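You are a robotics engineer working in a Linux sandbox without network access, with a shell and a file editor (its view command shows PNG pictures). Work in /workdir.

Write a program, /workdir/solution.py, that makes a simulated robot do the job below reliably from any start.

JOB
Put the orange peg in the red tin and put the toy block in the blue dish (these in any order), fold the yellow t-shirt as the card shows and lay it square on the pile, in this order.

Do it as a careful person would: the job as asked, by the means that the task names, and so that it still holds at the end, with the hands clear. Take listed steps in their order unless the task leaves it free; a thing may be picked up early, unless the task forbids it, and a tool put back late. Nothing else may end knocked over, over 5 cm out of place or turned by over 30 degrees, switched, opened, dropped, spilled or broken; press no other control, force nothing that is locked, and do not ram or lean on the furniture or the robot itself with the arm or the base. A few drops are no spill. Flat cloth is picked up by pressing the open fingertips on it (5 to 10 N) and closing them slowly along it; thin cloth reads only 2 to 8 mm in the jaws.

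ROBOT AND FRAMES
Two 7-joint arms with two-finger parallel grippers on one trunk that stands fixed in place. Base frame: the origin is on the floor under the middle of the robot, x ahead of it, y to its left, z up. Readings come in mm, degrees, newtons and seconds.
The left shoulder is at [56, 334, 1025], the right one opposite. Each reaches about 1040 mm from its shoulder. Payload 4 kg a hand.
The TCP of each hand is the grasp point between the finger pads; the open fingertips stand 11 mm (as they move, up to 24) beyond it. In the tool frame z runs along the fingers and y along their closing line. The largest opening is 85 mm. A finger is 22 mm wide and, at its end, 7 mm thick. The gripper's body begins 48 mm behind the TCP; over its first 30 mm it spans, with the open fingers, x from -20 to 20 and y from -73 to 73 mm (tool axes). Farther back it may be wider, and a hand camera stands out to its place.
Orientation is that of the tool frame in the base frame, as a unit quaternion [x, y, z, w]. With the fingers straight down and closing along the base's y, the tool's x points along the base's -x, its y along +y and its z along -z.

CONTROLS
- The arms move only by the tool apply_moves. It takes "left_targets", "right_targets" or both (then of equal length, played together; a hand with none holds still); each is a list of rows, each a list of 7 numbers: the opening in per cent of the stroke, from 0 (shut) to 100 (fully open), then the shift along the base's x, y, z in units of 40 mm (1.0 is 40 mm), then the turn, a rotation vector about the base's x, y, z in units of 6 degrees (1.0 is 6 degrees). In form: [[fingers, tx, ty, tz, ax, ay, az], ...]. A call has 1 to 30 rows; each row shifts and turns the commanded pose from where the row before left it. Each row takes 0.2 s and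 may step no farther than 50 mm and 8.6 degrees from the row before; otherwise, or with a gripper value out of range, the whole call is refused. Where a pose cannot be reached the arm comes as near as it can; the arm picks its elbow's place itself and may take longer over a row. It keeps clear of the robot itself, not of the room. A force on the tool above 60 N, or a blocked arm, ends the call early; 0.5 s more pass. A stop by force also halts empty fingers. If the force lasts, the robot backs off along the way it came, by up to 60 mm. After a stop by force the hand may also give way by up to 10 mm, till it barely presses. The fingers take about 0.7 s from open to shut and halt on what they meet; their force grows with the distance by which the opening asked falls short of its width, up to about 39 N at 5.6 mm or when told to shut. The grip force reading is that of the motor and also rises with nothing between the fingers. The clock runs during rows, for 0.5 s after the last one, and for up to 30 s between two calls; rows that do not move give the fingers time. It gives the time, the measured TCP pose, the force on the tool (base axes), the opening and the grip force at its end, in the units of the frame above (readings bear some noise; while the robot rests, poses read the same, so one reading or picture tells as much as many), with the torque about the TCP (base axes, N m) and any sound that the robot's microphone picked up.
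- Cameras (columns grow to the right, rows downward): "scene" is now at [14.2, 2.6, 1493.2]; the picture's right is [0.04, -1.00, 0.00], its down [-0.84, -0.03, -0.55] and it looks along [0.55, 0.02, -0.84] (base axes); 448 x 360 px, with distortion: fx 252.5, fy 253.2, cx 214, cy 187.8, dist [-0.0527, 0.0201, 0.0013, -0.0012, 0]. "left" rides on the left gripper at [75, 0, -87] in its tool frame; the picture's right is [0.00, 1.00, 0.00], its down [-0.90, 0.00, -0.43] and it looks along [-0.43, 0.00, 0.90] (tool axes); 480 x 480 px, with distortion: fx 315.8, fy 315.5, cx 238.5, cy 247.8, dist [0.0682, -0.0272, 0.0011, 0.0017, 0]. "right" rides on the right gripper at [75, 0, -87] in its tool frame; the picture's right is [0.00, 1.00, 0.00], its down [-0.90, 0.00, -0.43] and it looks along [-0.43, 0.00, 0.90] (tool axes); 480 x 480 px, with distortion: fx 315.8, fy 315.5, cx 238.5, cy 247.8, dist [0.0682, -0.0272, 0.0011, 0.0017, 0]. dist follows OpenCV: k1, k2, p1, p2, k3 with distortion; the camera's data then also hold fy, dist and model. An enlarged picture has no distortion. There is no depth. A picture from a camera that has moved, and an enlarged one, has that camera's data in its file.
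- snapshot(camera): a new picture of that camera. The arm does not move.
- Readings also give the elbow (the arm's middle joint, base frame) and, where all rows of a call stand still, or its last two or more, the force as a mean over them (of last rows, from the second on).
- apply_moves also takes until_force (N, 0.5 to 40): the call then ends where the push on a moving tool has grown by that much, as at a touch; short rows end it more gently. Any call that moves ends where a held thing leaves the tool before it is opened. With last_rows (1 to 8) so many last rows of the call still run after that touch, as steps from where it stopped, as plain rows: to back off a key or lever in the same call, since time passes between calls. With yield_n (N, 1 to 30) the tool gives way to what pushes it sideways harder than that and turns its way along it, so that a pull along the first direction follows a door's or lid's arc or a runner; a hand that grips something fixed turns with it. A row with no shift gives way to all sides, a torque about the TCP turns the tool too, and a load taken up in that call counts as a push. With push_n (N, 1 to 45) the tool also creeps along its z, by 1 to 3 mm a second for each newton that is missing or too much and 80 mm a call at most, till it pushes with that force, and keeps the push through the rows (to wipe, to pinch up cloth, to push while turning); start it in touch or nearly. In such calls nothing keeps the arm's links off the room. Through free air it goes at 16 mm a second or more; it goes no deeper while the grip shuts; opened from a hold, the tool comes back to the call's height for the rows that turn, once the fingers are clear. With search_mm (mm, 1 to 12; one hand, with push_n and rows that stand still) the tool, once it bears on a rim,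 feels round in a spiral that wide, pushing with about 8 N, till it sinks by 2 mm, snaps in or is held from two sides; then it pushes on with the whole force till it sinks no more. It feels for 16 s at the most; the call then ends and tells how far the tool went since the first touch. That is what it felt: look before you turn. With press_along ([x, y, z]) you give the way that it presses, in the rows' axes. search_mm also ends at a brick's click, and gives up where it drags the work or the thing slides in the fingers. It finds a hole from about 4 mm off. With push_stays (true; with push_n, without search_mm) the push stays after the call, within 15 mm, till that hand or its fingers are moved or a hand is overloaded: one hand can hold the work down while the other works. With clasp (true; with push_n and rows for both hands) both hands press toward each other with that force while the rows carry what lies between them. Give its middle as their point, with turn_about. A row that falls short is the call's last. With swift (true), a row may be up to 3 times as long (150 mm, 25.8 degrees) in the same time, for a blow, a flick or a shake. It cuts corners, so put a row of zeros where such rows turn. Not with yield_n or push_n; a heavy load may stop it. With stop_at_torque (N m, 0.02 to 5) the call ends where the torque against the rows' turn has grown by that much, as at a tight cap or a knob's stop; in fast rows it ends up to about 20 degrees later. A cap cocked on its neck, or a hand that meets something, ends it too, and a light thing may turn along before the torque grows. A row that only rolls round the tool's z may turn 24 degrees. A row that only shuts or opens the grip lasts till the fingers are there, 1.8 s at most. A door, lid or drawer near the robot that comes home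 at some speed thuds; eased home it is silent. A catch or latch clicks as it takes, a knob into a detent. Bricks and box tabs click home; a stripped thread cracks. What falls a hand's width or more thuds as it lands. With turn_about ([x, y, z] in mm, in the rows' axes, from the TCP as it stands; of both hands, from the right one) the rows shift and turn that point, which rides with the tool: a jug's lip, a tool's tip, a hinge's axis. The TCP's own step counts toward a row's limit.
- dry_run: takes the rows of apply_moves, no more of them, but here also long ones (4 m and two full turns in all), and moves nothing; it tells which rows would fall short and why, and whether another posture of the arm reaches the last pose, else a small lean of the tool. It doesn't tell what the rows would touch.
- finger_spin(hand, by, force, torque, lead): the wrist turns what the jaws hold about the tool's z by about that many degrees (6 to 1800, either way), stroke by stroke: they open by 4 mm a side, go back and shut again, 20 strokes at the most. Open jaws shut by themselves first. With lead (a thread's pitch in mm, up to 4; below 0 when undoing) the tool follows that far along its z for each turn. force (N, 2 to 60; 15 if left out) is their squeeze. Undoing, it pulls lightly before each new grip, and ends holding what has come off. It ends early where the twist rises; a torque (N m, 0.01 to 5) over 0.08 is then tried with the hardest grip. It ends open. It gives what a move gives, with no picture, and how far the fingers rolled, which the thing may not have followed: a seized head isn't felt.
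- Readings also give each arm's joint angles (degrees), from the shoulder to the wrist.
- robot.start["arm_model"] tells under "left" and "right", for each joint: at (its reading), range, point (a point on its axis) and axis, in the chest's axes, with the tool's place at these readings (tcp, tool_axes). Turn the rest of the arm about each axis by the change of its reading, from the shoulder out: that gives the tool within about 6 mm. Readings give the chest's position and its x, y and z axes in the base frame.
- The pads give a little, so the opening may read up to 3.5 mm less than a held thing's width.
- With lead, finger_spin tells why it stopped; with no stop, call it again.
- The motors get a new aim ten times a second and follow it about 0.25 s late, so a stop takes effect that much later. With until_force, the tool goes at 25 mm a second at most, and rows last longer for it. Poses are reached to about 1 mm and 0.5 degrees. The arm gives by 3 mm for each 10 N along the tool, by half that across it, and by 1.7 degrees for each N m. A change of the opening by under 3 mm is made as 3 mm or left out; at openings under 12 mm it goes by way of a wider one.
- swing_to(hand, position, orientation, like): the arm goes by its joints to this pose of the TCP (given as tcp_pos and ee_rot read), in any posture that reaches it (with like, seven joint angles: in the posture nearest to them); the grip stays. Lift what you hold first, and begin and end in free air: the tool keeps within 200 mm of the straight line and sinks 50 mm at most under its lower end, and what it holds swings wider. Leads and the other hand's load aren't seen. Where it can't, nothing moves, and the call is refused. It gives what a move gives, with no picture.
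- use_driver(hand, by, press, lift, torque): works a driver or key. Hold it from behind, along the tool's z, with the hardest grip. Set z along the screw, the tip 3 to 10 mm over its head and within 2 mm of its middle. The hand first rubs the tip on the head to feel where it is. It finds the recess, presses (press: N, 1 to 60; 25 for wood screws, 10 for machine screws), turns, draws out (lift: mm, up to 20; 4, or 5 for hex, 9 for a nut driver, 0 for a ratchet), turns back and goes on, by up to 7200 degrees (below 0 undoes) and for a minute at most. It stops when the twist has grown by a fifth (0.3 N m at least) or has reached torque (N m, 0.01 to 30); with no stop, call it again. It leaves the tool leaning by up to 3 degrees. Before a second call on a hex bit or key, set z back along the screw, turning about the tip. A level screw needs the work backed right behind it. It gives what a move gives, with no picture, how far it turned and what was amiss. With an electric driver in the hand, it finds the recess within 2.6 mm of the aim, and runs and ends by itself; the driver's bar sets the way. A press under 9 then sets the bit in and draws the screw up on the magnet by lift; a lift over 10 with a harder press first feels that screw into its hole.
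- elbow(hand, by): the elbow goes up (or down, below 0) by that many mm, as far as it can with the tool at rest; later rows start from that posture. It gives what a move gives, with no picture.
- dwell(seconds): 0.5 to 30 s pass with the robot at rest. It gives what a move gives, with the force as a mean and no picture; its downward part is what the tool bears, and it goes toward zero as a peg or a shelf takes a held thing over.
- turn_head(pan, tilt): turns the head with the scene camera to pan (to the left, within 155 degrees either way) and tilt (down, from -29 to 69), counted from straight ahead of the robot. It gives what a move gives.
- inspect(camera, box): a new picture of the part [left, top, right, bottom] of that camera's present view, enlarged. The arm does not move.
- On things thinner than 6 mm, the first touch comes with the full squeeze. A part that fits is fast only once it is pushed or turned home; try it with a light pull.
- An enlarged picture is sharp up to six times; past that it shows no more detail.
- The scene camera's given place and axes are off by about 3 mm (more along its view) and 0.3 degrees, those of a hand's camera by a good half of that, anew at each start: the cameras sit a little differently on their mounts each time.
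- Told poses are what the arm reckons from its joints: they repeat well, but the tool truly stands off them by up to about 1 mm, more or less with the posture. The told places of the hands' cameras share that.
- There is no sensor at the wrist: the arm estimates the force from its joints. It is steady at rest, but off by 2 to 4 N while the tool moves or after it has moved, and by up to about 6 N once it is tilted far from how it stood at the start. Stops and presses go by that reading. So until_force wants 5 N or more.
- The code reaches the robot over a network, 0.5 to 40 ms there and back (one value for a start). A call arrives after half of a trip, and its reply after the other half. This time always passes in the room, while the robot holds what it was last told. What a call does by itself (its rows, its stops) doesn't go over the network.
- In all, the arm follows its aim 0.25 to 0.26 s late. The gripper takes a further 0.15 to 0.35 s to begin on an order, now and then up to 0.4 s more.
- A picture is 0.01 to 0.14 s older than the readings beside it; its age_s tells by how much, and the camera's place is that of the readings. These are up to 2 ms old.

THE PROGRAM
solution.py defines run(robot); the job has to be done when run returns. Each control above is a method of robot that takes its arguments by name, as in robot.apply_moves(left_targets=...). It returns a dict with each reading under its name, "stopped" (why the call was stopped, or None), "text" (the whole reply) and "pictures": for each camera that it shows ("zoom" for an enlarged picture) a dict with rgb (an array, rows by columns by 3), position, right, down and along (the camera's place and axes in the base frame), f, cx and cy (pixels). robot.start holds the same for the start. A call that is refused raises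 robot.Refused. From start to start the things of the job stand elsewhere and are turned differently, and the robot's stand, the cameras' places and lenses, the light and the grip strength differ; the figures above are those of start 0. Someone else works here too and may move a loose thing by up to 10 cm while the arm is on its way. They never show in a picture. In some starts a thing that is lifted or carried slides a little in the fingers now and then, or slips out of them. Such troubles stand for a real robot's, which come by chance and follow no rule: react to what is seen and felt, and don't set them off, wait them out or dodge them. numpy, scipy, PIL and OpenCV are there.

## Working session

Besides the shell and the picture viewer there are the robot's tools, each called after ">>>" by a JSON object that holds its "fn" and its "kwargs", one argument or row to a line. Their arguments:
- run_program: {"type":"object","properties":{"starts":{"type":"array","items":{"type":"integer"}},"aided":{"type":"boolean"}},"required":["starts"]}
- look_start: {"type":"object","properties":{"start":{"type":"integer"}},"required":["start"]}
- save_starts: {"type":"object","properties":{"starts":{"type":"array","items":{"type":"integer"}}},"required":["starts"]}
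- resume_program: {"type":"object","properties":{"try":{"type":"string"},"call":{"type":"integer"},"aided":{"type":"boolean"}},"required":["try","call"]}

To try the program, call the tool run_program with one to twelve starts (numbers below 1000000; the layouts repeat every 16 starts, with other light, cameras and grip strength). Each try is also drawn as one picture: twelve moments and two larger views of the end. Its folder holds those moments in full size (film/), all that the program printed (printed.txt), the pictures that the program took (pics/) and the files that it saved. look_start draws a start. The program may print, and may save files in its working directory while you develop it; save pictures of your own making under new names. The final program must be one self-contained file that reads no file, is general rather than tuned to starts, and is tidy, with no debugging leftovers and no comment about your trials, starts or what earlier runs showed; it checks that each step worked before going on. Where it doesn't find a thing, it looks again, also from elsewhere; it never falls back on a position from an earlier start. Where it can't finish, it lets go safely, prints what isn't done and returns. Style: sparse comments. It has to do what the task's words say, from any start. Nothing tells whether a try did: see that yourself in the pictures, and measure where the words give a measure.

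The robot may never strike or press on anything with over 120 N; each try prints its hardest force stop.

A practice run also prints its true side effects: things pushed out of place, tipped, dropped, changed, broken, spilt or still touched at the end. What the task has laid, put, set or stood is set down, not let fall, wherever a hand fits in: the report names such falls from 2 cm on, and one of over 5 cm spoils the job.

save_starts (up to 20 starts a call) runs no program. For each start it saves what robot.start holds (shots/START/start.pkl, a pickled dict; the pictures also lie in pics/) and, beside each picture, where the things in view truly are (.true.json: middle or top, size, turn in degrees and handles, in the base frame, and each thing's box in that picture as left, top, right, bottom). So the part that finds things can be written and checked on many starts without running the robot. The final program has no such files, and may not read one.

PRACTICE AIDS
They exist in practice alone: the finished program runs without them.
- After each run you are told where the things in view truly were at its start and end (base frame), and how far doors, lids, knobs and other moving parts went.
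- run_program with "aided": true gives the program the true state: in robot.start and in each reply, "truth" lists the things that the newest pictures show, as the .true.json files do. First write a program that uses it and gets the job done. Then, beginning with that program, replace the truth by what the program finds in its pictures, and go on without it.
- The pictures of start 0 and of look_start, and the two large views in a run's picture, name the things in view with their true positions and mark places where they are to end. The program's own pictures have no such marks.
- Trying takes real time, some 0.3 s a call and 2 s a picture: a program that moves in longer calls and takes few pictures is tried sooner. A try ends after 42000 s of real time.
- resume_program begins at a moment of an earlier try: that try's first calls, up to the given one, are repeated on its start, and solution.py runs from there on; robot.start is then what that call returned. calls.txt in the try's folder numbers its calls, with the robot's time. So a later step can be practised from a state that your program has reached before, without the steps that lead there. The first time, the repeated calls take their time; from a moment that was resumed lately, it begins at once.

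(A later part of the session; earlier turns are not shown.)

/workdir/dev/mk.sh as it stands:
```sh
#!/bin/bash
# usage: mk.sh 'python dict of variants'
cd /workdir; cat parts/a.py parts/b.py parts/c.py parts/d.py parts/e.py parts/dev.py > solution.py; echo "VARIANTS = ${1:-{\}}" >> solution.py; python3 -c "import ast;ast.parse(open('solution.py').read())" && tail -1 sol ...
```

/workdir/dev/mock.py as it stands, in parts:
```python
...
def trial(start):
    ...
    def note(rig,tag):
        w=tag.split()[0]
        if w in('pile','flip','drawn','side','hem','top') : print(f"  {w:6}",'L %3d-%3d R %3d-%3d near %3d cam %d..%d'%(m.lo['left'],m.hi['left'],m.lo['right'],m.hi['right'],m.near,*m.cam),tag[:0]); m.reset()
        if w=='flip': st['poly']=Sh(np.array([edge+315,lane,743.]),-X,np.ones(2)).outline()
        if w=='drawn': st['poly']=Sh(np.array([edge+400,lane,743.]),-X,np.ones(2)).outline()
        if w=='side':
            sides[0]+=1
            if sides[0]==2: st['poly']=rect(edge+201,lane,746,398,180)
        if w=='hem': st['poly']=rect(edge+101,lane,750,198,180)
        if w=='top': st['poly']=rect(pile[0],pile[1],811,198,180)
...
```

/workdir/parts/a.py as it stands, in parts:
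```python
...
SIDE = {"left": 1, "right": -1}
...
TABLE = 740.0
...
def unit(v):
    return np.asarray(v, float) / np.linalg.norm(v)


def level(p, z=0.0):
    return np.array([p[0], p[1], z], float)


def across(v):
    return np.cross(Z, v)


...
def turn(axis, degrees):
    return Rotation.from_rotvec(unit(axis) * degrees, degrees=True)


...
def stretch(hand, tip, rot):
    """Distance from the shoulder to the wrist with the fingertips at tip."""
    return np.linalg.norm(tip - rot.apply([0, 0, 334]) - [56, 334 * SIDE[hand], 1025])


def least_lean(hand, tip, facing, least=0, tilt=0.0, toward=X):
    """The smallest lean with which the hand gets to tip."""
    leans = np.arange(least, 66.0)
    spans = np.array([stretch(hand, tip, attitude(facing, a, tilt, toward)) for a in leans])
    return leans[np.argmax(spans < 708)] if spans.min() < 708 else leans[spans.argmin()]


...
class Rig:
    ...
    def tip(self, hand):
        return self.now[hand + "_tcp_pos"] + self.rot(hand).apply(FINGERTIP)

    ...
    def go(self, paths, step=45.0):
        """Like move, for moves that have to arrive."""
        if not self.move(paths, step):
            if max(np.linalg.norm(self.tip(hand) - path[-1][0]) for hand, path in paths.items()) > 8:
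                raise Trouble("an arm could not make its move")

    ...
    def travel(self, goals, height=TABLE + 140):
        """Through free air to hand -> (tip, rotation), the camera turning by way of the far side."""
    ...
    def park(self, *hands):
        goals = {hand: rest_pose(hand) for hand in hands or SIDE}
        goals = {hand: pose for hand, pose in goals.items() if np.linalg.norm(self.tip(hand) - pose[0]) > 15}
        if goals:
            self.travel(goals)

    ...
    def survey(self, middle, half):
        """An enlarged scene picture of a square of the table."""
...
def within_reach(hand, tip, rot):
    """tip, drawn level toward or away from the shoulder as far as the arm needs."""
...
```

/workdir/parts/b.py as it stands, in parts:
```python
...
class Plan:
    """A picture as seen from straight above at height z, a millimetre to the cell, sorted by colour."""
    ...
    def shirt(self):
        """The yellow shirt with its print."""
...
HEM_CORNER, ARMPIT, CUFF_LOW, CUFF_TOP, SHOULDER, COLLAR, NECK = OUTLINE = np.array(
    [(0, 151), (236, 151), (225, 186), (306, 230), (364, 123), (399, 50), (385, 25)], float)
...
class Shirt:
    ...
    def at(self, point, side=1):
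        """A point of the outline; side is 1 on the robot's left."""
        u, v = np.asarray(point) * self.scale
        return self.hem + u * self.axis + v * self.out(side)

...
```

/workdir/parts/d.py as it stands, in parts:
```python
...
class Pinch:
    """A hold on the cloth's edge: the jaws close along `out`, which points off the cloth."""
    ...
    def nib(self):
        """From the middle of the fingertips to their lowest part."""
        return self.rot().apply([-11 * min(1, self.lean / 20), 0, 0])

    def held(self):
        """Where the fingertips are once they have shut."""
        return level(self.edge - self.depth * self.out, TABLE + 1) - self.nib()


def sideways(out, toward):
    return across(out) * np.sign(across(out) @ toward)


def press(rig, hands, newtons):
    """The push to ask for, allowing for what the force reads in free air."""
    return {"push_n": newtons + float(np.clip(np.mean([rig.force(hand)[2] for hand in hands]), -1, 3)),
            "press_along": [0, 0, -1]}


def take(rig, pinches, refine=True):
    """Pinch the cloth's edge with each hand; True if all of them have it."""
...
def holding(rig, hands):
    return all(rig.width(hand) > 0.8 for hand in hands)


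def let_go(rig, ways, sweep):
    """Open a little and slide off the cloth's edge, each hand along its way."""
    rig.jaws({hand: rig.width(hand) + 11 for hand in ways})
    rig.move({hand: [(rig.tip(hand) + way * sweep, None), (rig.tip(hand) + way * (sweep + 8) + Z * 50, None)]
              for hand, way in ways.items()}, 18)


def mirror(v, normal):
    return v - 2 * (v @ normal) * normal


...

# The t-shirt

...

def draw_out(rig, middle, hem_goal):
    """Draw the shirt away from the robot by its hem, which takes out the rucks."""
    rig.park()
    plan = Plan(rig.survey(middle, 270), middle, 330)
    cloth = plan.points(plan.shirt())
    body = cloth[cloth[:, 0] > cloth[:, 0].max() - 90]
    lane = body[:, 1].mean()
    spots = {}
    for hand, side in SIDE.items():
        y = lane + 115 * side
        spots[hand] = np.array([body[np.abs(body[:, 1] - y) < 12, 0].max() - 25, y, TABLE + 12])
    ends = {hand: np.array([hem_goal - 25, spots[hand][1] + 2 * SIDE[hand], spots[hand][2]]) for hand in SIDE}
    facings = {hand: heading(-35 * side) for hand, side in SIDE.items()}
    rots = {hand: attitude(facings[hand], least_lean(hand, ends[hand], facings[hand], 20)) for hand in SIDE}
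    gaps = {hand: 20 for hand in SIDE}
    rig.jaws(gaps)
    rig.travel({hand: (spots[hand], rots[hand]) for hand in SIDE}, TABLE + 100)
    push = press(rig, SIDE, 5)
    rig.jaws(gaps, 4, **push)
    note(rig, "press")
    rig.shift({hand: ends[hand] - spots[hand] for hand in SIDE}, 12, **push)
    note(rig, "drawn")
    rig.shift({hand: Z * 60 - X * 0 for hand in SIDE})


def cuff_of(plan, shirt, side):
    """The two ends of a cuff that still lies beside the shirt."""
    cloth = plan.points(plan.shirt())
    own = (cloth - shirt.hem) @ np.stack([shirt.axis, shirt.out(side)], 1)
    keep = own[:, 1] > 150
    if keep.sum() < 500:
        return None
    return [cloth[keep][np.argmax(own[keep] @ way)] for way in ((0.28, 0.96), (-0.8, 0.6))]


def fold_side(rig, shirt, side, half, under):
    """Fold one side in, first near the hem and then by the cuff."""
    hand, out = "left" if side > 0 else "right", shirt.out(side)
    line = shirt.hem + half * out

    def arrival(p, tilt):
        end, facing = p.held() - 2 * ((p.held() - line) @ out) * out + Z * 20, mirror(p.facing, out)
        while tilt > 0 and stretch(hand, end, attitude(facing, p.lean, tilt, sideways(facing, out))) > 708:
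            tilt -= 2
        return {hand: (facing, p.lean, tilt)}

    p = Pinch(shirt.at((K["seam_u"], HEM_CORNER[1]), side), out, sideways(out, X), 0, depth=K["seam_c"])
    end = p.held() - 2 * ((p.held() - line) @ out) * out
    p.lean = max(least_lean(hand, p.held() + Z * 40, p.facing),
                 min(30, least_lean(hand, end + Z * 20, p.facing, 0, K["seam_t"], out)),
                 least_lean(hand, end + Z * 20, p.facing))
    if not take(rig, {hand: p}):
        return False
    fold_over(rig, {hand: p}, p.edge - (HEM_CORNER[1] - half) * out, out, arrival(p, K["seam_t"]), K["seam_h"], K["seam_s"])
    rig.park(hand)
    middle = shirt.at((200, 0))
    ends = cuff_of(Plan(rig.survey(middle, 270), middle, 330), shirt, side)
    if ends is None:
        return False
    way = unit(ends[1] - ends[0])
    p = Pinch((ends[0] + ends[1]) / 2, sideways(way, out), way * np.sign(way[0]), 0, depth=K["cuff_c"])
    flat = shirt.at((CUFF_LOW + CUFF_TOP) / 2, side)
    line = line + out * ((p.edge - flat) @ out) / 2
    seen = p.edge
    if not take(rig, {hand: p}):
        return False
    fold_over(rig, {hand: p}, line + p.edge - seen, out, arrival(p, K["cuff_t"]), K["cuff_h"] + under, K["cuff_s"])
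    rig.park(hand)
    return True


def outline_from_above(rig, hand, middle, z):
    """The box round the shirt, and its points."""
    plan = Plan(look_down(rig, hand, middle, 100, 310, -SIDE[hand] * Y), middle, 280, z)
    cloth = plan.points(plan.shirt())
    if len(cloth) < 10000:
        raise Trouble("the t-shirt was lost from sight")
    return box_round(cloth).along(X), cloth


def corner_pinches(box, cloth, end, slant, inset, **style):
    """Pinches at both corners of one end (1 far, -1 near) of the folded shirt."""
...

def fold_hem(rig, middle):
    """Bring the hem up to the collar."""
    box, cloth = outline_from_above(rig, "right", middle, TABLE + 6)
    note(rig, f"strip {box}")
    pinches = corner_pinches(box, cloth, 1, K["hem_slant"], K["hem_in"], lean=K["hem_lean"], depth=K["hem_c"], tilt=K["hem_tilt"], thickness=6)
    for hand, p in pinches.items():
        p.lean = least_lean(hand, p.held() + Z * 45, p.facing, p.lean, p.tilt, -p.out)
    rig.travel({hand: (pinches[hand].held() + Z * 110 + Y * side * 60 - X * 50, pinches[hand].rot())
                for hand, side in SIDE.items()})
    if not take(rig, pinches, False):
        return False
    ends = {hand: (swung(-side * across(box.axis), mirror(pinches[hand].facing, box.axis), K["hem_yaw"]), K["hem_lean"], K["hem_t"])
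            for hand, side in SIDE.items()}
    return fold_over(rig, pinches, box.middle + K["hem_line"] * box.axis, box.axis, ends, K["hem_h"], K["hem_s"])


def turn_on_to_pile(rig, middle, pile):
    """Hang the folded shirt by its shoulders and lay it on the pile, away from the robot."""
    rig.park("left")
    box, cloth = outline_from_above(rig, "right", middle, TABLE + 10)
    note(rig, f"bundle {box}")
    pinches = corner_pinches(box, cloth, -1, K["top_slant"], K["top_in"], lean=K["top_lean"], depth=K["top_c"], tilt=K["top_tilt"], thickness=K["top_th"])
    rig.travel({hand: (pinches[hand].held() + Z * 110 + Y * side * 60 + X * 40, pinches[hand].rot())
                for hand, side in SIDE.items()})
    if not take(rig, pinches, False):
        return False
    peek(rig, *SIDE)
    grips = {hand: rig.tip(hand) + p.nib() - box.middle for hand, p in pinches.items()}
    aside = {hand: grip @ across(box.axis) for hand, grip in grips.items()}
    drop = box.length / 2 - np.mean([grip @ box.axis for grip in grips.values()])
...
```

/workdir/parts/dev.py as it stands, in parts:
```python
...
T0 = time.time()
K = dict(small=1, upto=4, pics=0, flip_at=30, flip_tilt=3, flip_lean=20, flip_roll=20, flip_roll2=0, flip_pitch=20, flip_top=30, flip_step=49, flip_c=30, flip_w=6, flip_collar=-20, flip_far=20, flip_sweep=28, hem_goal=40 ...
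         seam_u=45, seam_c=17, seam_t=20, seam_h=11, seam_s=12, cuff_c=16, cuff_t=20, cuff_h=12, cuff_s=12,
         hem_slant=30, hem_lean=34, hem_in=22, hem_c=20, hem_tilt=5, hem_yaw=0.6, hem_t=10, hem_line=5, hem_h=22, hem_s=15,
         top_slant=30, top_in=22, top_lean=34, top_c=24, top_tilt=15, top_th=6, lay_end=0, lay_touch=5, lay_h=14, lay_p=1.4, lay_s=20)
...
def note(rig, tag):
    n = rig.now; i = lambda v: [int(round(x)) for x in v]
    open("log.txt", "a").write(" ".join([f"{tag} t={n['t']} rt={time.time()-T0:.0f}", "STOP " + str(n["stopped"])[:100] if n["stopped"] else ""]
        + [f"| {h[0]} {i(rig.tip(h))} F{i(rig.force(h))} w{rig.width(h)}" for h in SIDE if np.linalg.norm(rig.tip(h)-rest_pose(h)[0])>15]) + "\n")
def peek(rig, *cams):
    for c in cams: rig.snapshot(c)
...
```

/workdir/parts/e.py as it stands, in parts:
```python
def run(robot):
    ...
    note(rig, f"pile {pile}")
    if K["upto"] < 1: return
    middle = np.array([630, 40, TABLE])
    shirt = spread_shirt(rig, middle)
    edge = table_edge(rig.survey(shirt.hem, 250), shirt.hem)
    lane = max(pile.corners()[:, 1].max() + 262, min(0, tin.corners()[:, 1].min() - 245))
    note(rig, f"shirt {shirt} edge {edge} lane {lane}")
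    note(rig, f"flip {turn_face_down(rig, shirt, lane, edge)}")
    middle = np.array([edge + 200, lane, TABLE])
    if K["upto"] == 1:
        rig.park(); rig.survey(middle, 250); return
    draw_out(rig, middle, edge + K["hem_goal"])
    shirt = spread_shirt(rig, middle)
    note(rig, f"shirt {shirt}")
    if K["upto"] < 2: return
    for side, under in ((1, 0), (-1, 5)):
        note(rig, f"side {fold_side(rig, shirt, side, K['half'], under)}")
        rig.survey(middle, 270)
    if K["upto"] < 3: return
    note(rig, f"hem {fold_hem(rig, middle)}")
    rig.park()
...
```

View /tmp/a.png

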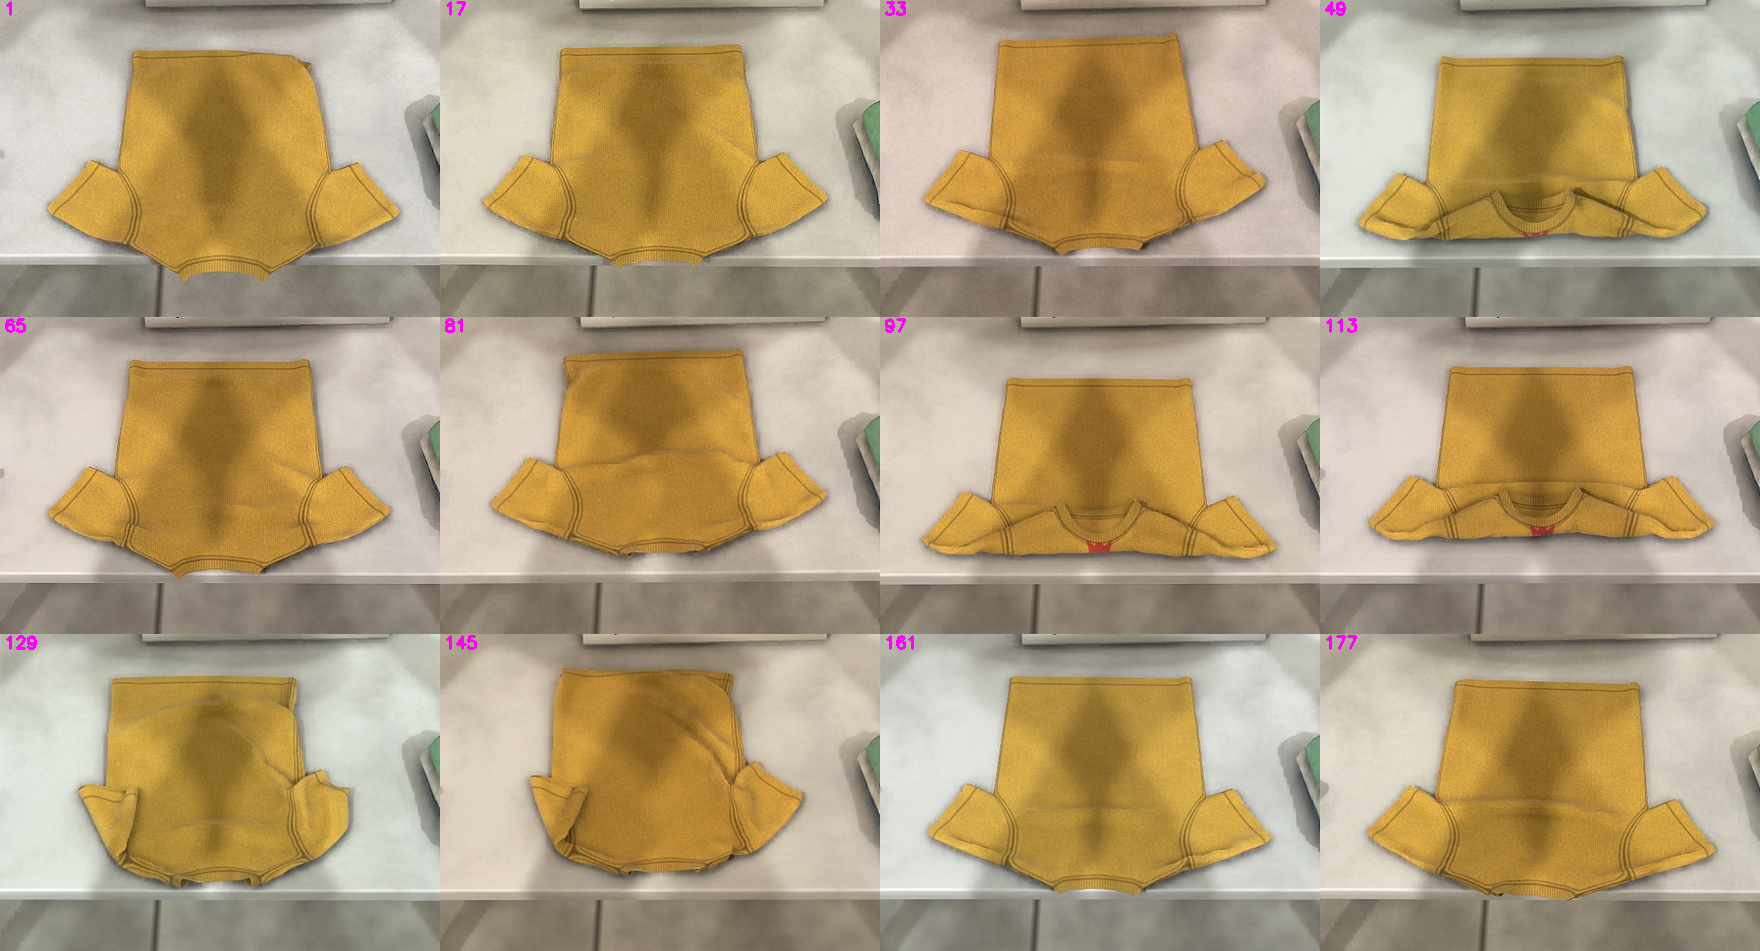

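```bash
cd /workdir; python3 - <<'E'
d=open('parts/d.py').read()
a=d.index('def mirror('); b=d.index('# The t-shirt')
d=d[:a]+'''def blend(start, end, k):
    return Rotation.from_rotvec((end * start.inv()).as_rotvec() * k) * start


def fold_over(rig, pinches, ends, height, sweep):
    """Carry the pinched edges in an arch to where `ends` have them, and leave them there."""
    paths = {}
    for hand, p in pinches.items():
        q, rot = ends[hand], rig.rot(hand)
        start, end = level(rig.tip(hand) + p.nib(), TABLE), q.held() + q.nib()
        paths[hand] = []
        for k in np.linspace(0.2, 1, 9):
            rise = K["arch"] * np.linalg.norm(end - start) / 2 * np.sin(np.pi * k) + k * height
            point = start + (end - start) * (1 - np.cos(np.pi * k)) / 2 + Z * rise
            now = blend(rot, q.rot(), k)
            paths[hand].append((within_reach(hand, point - p.nib() - k * (q.nib() - p.nib()), now), now))
    rig.go(paths, K["fold_step"])
    note(rig, "over")
    kept = holding(rig, pinches)
    peek(rig, *pinches)
    let_go(rig, {hand: q.out for hand, q in ends.items()}, sweep)
    return kept


'''+d[b:]
d=d.replace('''        return level(self.edge - self.depth * self.out, TABLE + 1) - self.nib()
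''','''        return level(self.edge - self.depth * self.out, TABLE + 1) - self.nib()

    def mirrored(self, line, normal, **changes):
        """The same hold once the cloth is folded along a line."""
        def mirror(v):
            return v - 2 * (v @ normal) * normal
        return replace(self, edge=line + mirror(self.edge - line), out=mirror(self.out), facing=mirror(self.facing),
                       **changes)

    def span(self, hand, height=0):
        return stretch(hand, self.held() + Z * height, self.rot())
''')
a=d.index('def draw_out('); b=d.index('def cuff_of(')
d=d[:a]+d[b:]
a=d.index('def fold_side('); b=d.index('def outline_from_above(')
d=d[:a]+'''def fold_side(rig, shirt, side, half, under):
    """Fold one side in, first near the hem and then by the cuff."""
    hand, out = "left" if side > 0 else "right", shirt.out(side)
    line = shirt.hem + half * out

    def eased(q):
        while q.tilt > 0 and q.span(hand, 20) > 708:
            q.tilt -= 2
        return {hand: q}

    if K["seam_u"]:
        p = Pinch(shirt.at((K["seam_u"], HEM_CORNER[1]), side), out, sideways(out, X), 0, depth=K["seam_c"])
        end = p.mirrored(line, out).held() + Z * 20
        p.lean = max(least_lean(hand, p.held() + Z * 40, p.facing), least_lean(hand, end, p.facing),
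                     min(30, least_lean(hand, end, p.facing, 0, K["seam_t"], out)))
        if not take(rig, {hand: p}):
            return False
        fold_over(rig, {hand: p}, eased(p.mirrored(line + K["seam_l"] * out, out, tilt=K["seam_t"])), K["seam_h"], K["seam_s"])
        rig.park(hand)

    def cuff_pinch(top, low):
        way = unit(low - top)
        return Pinch(top + K["cuff_at"] * (low - top), sideways(way, out), way, 0, depth=K["cuff_c"])

    middle = shirt.at((200, 0))
    ends = cuff_of(Plan(rig.survey(middle, 270), middle, 330), shirt, side)
    if ends is None:
        return False
    p = cuff_pinch(*ends)
    q = cuff_pinch(shirt.at(CUFF_TOP, side), shirt.at(CUFF_LOW, side)).mirrored(line + K["cuff_l"] * out, out, tilt=K["cuff_t"])
    q.edge = q.edge + K["cuff_u"] * shirt.axis
    if not take(rig, {hand: p}):
        return False
    fold_over(rig, {hand: p}, eased(q), K["cuff_h"] + under, K["cuff_s"])
    rig.park(hand)
    return True


'''+d[b:]
a=d.index('def fold_hem('); b=d.index('def turn_on_to_pile(')
d=d[:a]+'''def fold_hem(rig, middle, edge):
    """Draw the collar on to the table and bring the hem up to it."""
    box, cloth = outline_from_above(rig, "right", middle, TABLE + 6)
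    note(rig, f"strip {box}")
    for slant in range(K["hem_slant"], 40, 2):
        pinches = corner_pinches(box, cloth, 1, slant, K["hem_in"], lean=K["hem_lean"], depth=K["hem_c"], tilt=K["hem_tilt"], thickness=6)
        if all(stretch(hand, p.held() + p.out * 18 + Z * 45, p.rot()) < 708 for hand, p in pinches.items()):
            break
    rig.travel({hand: (pinches[hand].held() + Z * 110 + Y * side * 60 - X * 50, pinches[hand].rot())
                for hand, side in SIDE.items()})
    if not take(rig, pinches, False):
        return False
    draw = box.axis * max(0, edge + K["hem_draw"] - (box.middle - box.axis * box.length / 2)[0])
    note(rig, f"slant {slant} draw {draw}")
    rig.go({hand: [(rig.tip(hand) + draw + Z * 10, turn(-Y, draw[0] / 4) * rig.rot(hand))] for hand in SIDE}, 15)
    peek(rig, "scene")
    ends = {}
    for hand, p in pinches.items():
        q = p.mirrored(box.middle + K["hem_line"] * box.axis, box.axis, tilt=K["hem_t"])
        held = q.edge - q.depth * q.out + draw + across(box.axis) * SIDE[hand] * K["hem_w"]
        out = blend(Rotation.identity(), turn(Z, SIDE[hand] * slant), 1 - K["hem_yaw"]).apply(q.out)
        ends[hand] = replace(q, edge=held + q.depth * out, out=out, facing=sideways(out, q.facing))
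    return fold_over(rig, pinches, ends, K["hem_h"], K["hem_s"])


'''+d[b:]
open('parts/d.py','w').write(d)
e=open('parts/e.py').read()
e=e.replace('''    draw_out(rig, middle, edge + K["hem_goal"])
''','').replace("fold_hem(rig, middle)","fold_hem(rig, middle, edge)").replace("np.array([edge + 200, lane, TABLE])","np.array([edge + 190, lane, TABLE])")
open('parts/e.py','w').write(e)
v=open('parts/dev.py').read()
a=v.index('K = dict('); b=v.index('         top_slant')
v=v[:a]+'''K = dict(small=1, upto=4, pics=0, flip_at=31, flip_tilt=3, flip_lean=20, flip_roll=20, flip_roll2=0, flip_pitch=20, flip_top=30, flip_step=49, flip_c=36, flip_w=6, flip_collar=-24, flip_far=20, flip_sweep=32, half=90,
         arch=0.85, fold_step=25, seam_u=45, seam_c=17, seam_t=20, seam_h=10, seam_s=12, seam_l=0, cuff_at=0.5, cuff_c=18, cuff_t=0, cuff_h=10, cuff_s=14, cuff_l=0, cuff_u=0,
         hem_slant=8, hem_lean=38, hem_in=18, hem_c=22, hem_tilt=3, hem_yaw=1, hem_t=10, hem_line=4, hem_h=20, hem_s=18, hem_w=2, hem_draw=20,
'''+v[b:]
open('parts/dev.py','w').write(v)
m=open('dev/mock.py').read()
m=m.replace("[edge+315,lane,743.]","[edge+378,lane,743.]").replace("rect(edge+201,lane,746,398,180)","rect(edge+179,lane,746,398,180)").replace("rect(edge+101,","rect(edge+120,")
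open('dev/mock.py','w').write(m)
E
dev/mk.sh '{"all":dict(upto=3),0:dict(),1:dict(cuff_c=28,cuff_s=22,hem_c=30,hem_s=25),2:dict(seam_u=90,hem_yaw=0),3:dict(seam_u=130,cuff_t=10,hem_t=25),4:dict(seam_c=26,seam_t=10,seam_s=20,cuff_at=0.3,hem_in=28),5:dict(arch=1.0,cuff_u=8,hem_w=6),6:dict(fold_step=49,hem_t=0),7:dict(seam_u=0,cuff_at=0.75,hem_c=30,hem_s=25),8:dict(seam_u=0,cuff_at=0.75,cuff_u=-12,arch=1.0),9:dict(seam_u=0,cuff_at=0.5,cuff_c=28,cuff_s=22,cuff_u=12,arch=1.0,hem_w=6),10:dict(seam_u=25,cuff_c=24,cuff_t=20,cuff_s=18,hem_in=10),11:dict(seam_u=70,cuff_at=0.7,cuff_c=22,hem_slant=24)}'; python3 dev/mock.py 1 3 0 9
```

```text
VARIANTS = {"all":dict(upto=3),0:dict(),1:dict(cuff_c=28,cuff_s=22,hem_c=30,hem_s=25),2:dict(seam_u=90,hem_yaw=0),3:dict(seam_u=130,cuff_t=10,hem_t=25),4:dict(seam_c=26,seam_t=10,seam_s=20,cuff_at=0.3,hem_in=28),5:dict(arch=1.0,cuff_u=8,hem_w=6),6:dict(fold_step=49,hem_t=0),7:dict(seam_u=0,cuff_at=0.75,hem_c=30,hem_s=25),8:dict(seam_u=0,cuff_at=0.75,cuff_u=-12,arch=1.0),9:dict(seam_u=0,cuff_at=0.5,cuff_c=28,cuff_s=22,cuff_u=12,arch=1.0,hem_w=6),10:dict(seam_u=25,cuff_c=24,cuff_t=20,cuff_s=18,hem_in=10),11:dict(seam_u=70,cuff_at=0.7,cuff_c=22,hem_slant=24)}
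start 1
  pile   L 543-543 R 564-564 near 481 cam 179..179 
  flip   L 318-707 R 318-707 near 109 cam -98..0 
  side   L 386-721 R 386-518 near 109 cam -90..28 
  side   L 999-  0 R 470-721 near 508 cam -14..28 
  hem    L 346-699 R 346-699 near 139 cam -105..0 
start 3
  pile   L 587-587 R 585-585 near 479 cam -180..-179 
  flip   L 346-725 R 371-722 near 109 cam -100..0 
  side   L 413-718 R 420-518 near 109 cam -90..28 
  side   L 999-  0 R 484-717 near 501 cam -14..28 
  hem    L 441-701 R 447-706 near 132 cam -119..0 
start 0
  pile   L 519-519 R 549-549 near 942 cam -179..180 
  flip   L 281-705 R 371-708 near 109 cam -98..0 
  side   L 366-716 R 403-518 near 109 cam -90..28 
  side   L 999-  0 R 470-718 near 441 cam -14..28 
  hem    L 348-689 R 371-703 near 138 cam -107..0 
start 9
  pile   L 591-591 R 560-560 near 824 cam -180..180 
  flip   L 332-706 R 306-701 near 109 cam -98..0 
  side   L 391-722 R 381-518 near 109 cam -90..28 
  side   L 999-  0 R 470-717 near 519 cam -14..28 
  hem    L 346-699 R 346-699 near 139 cam -105..0 
```

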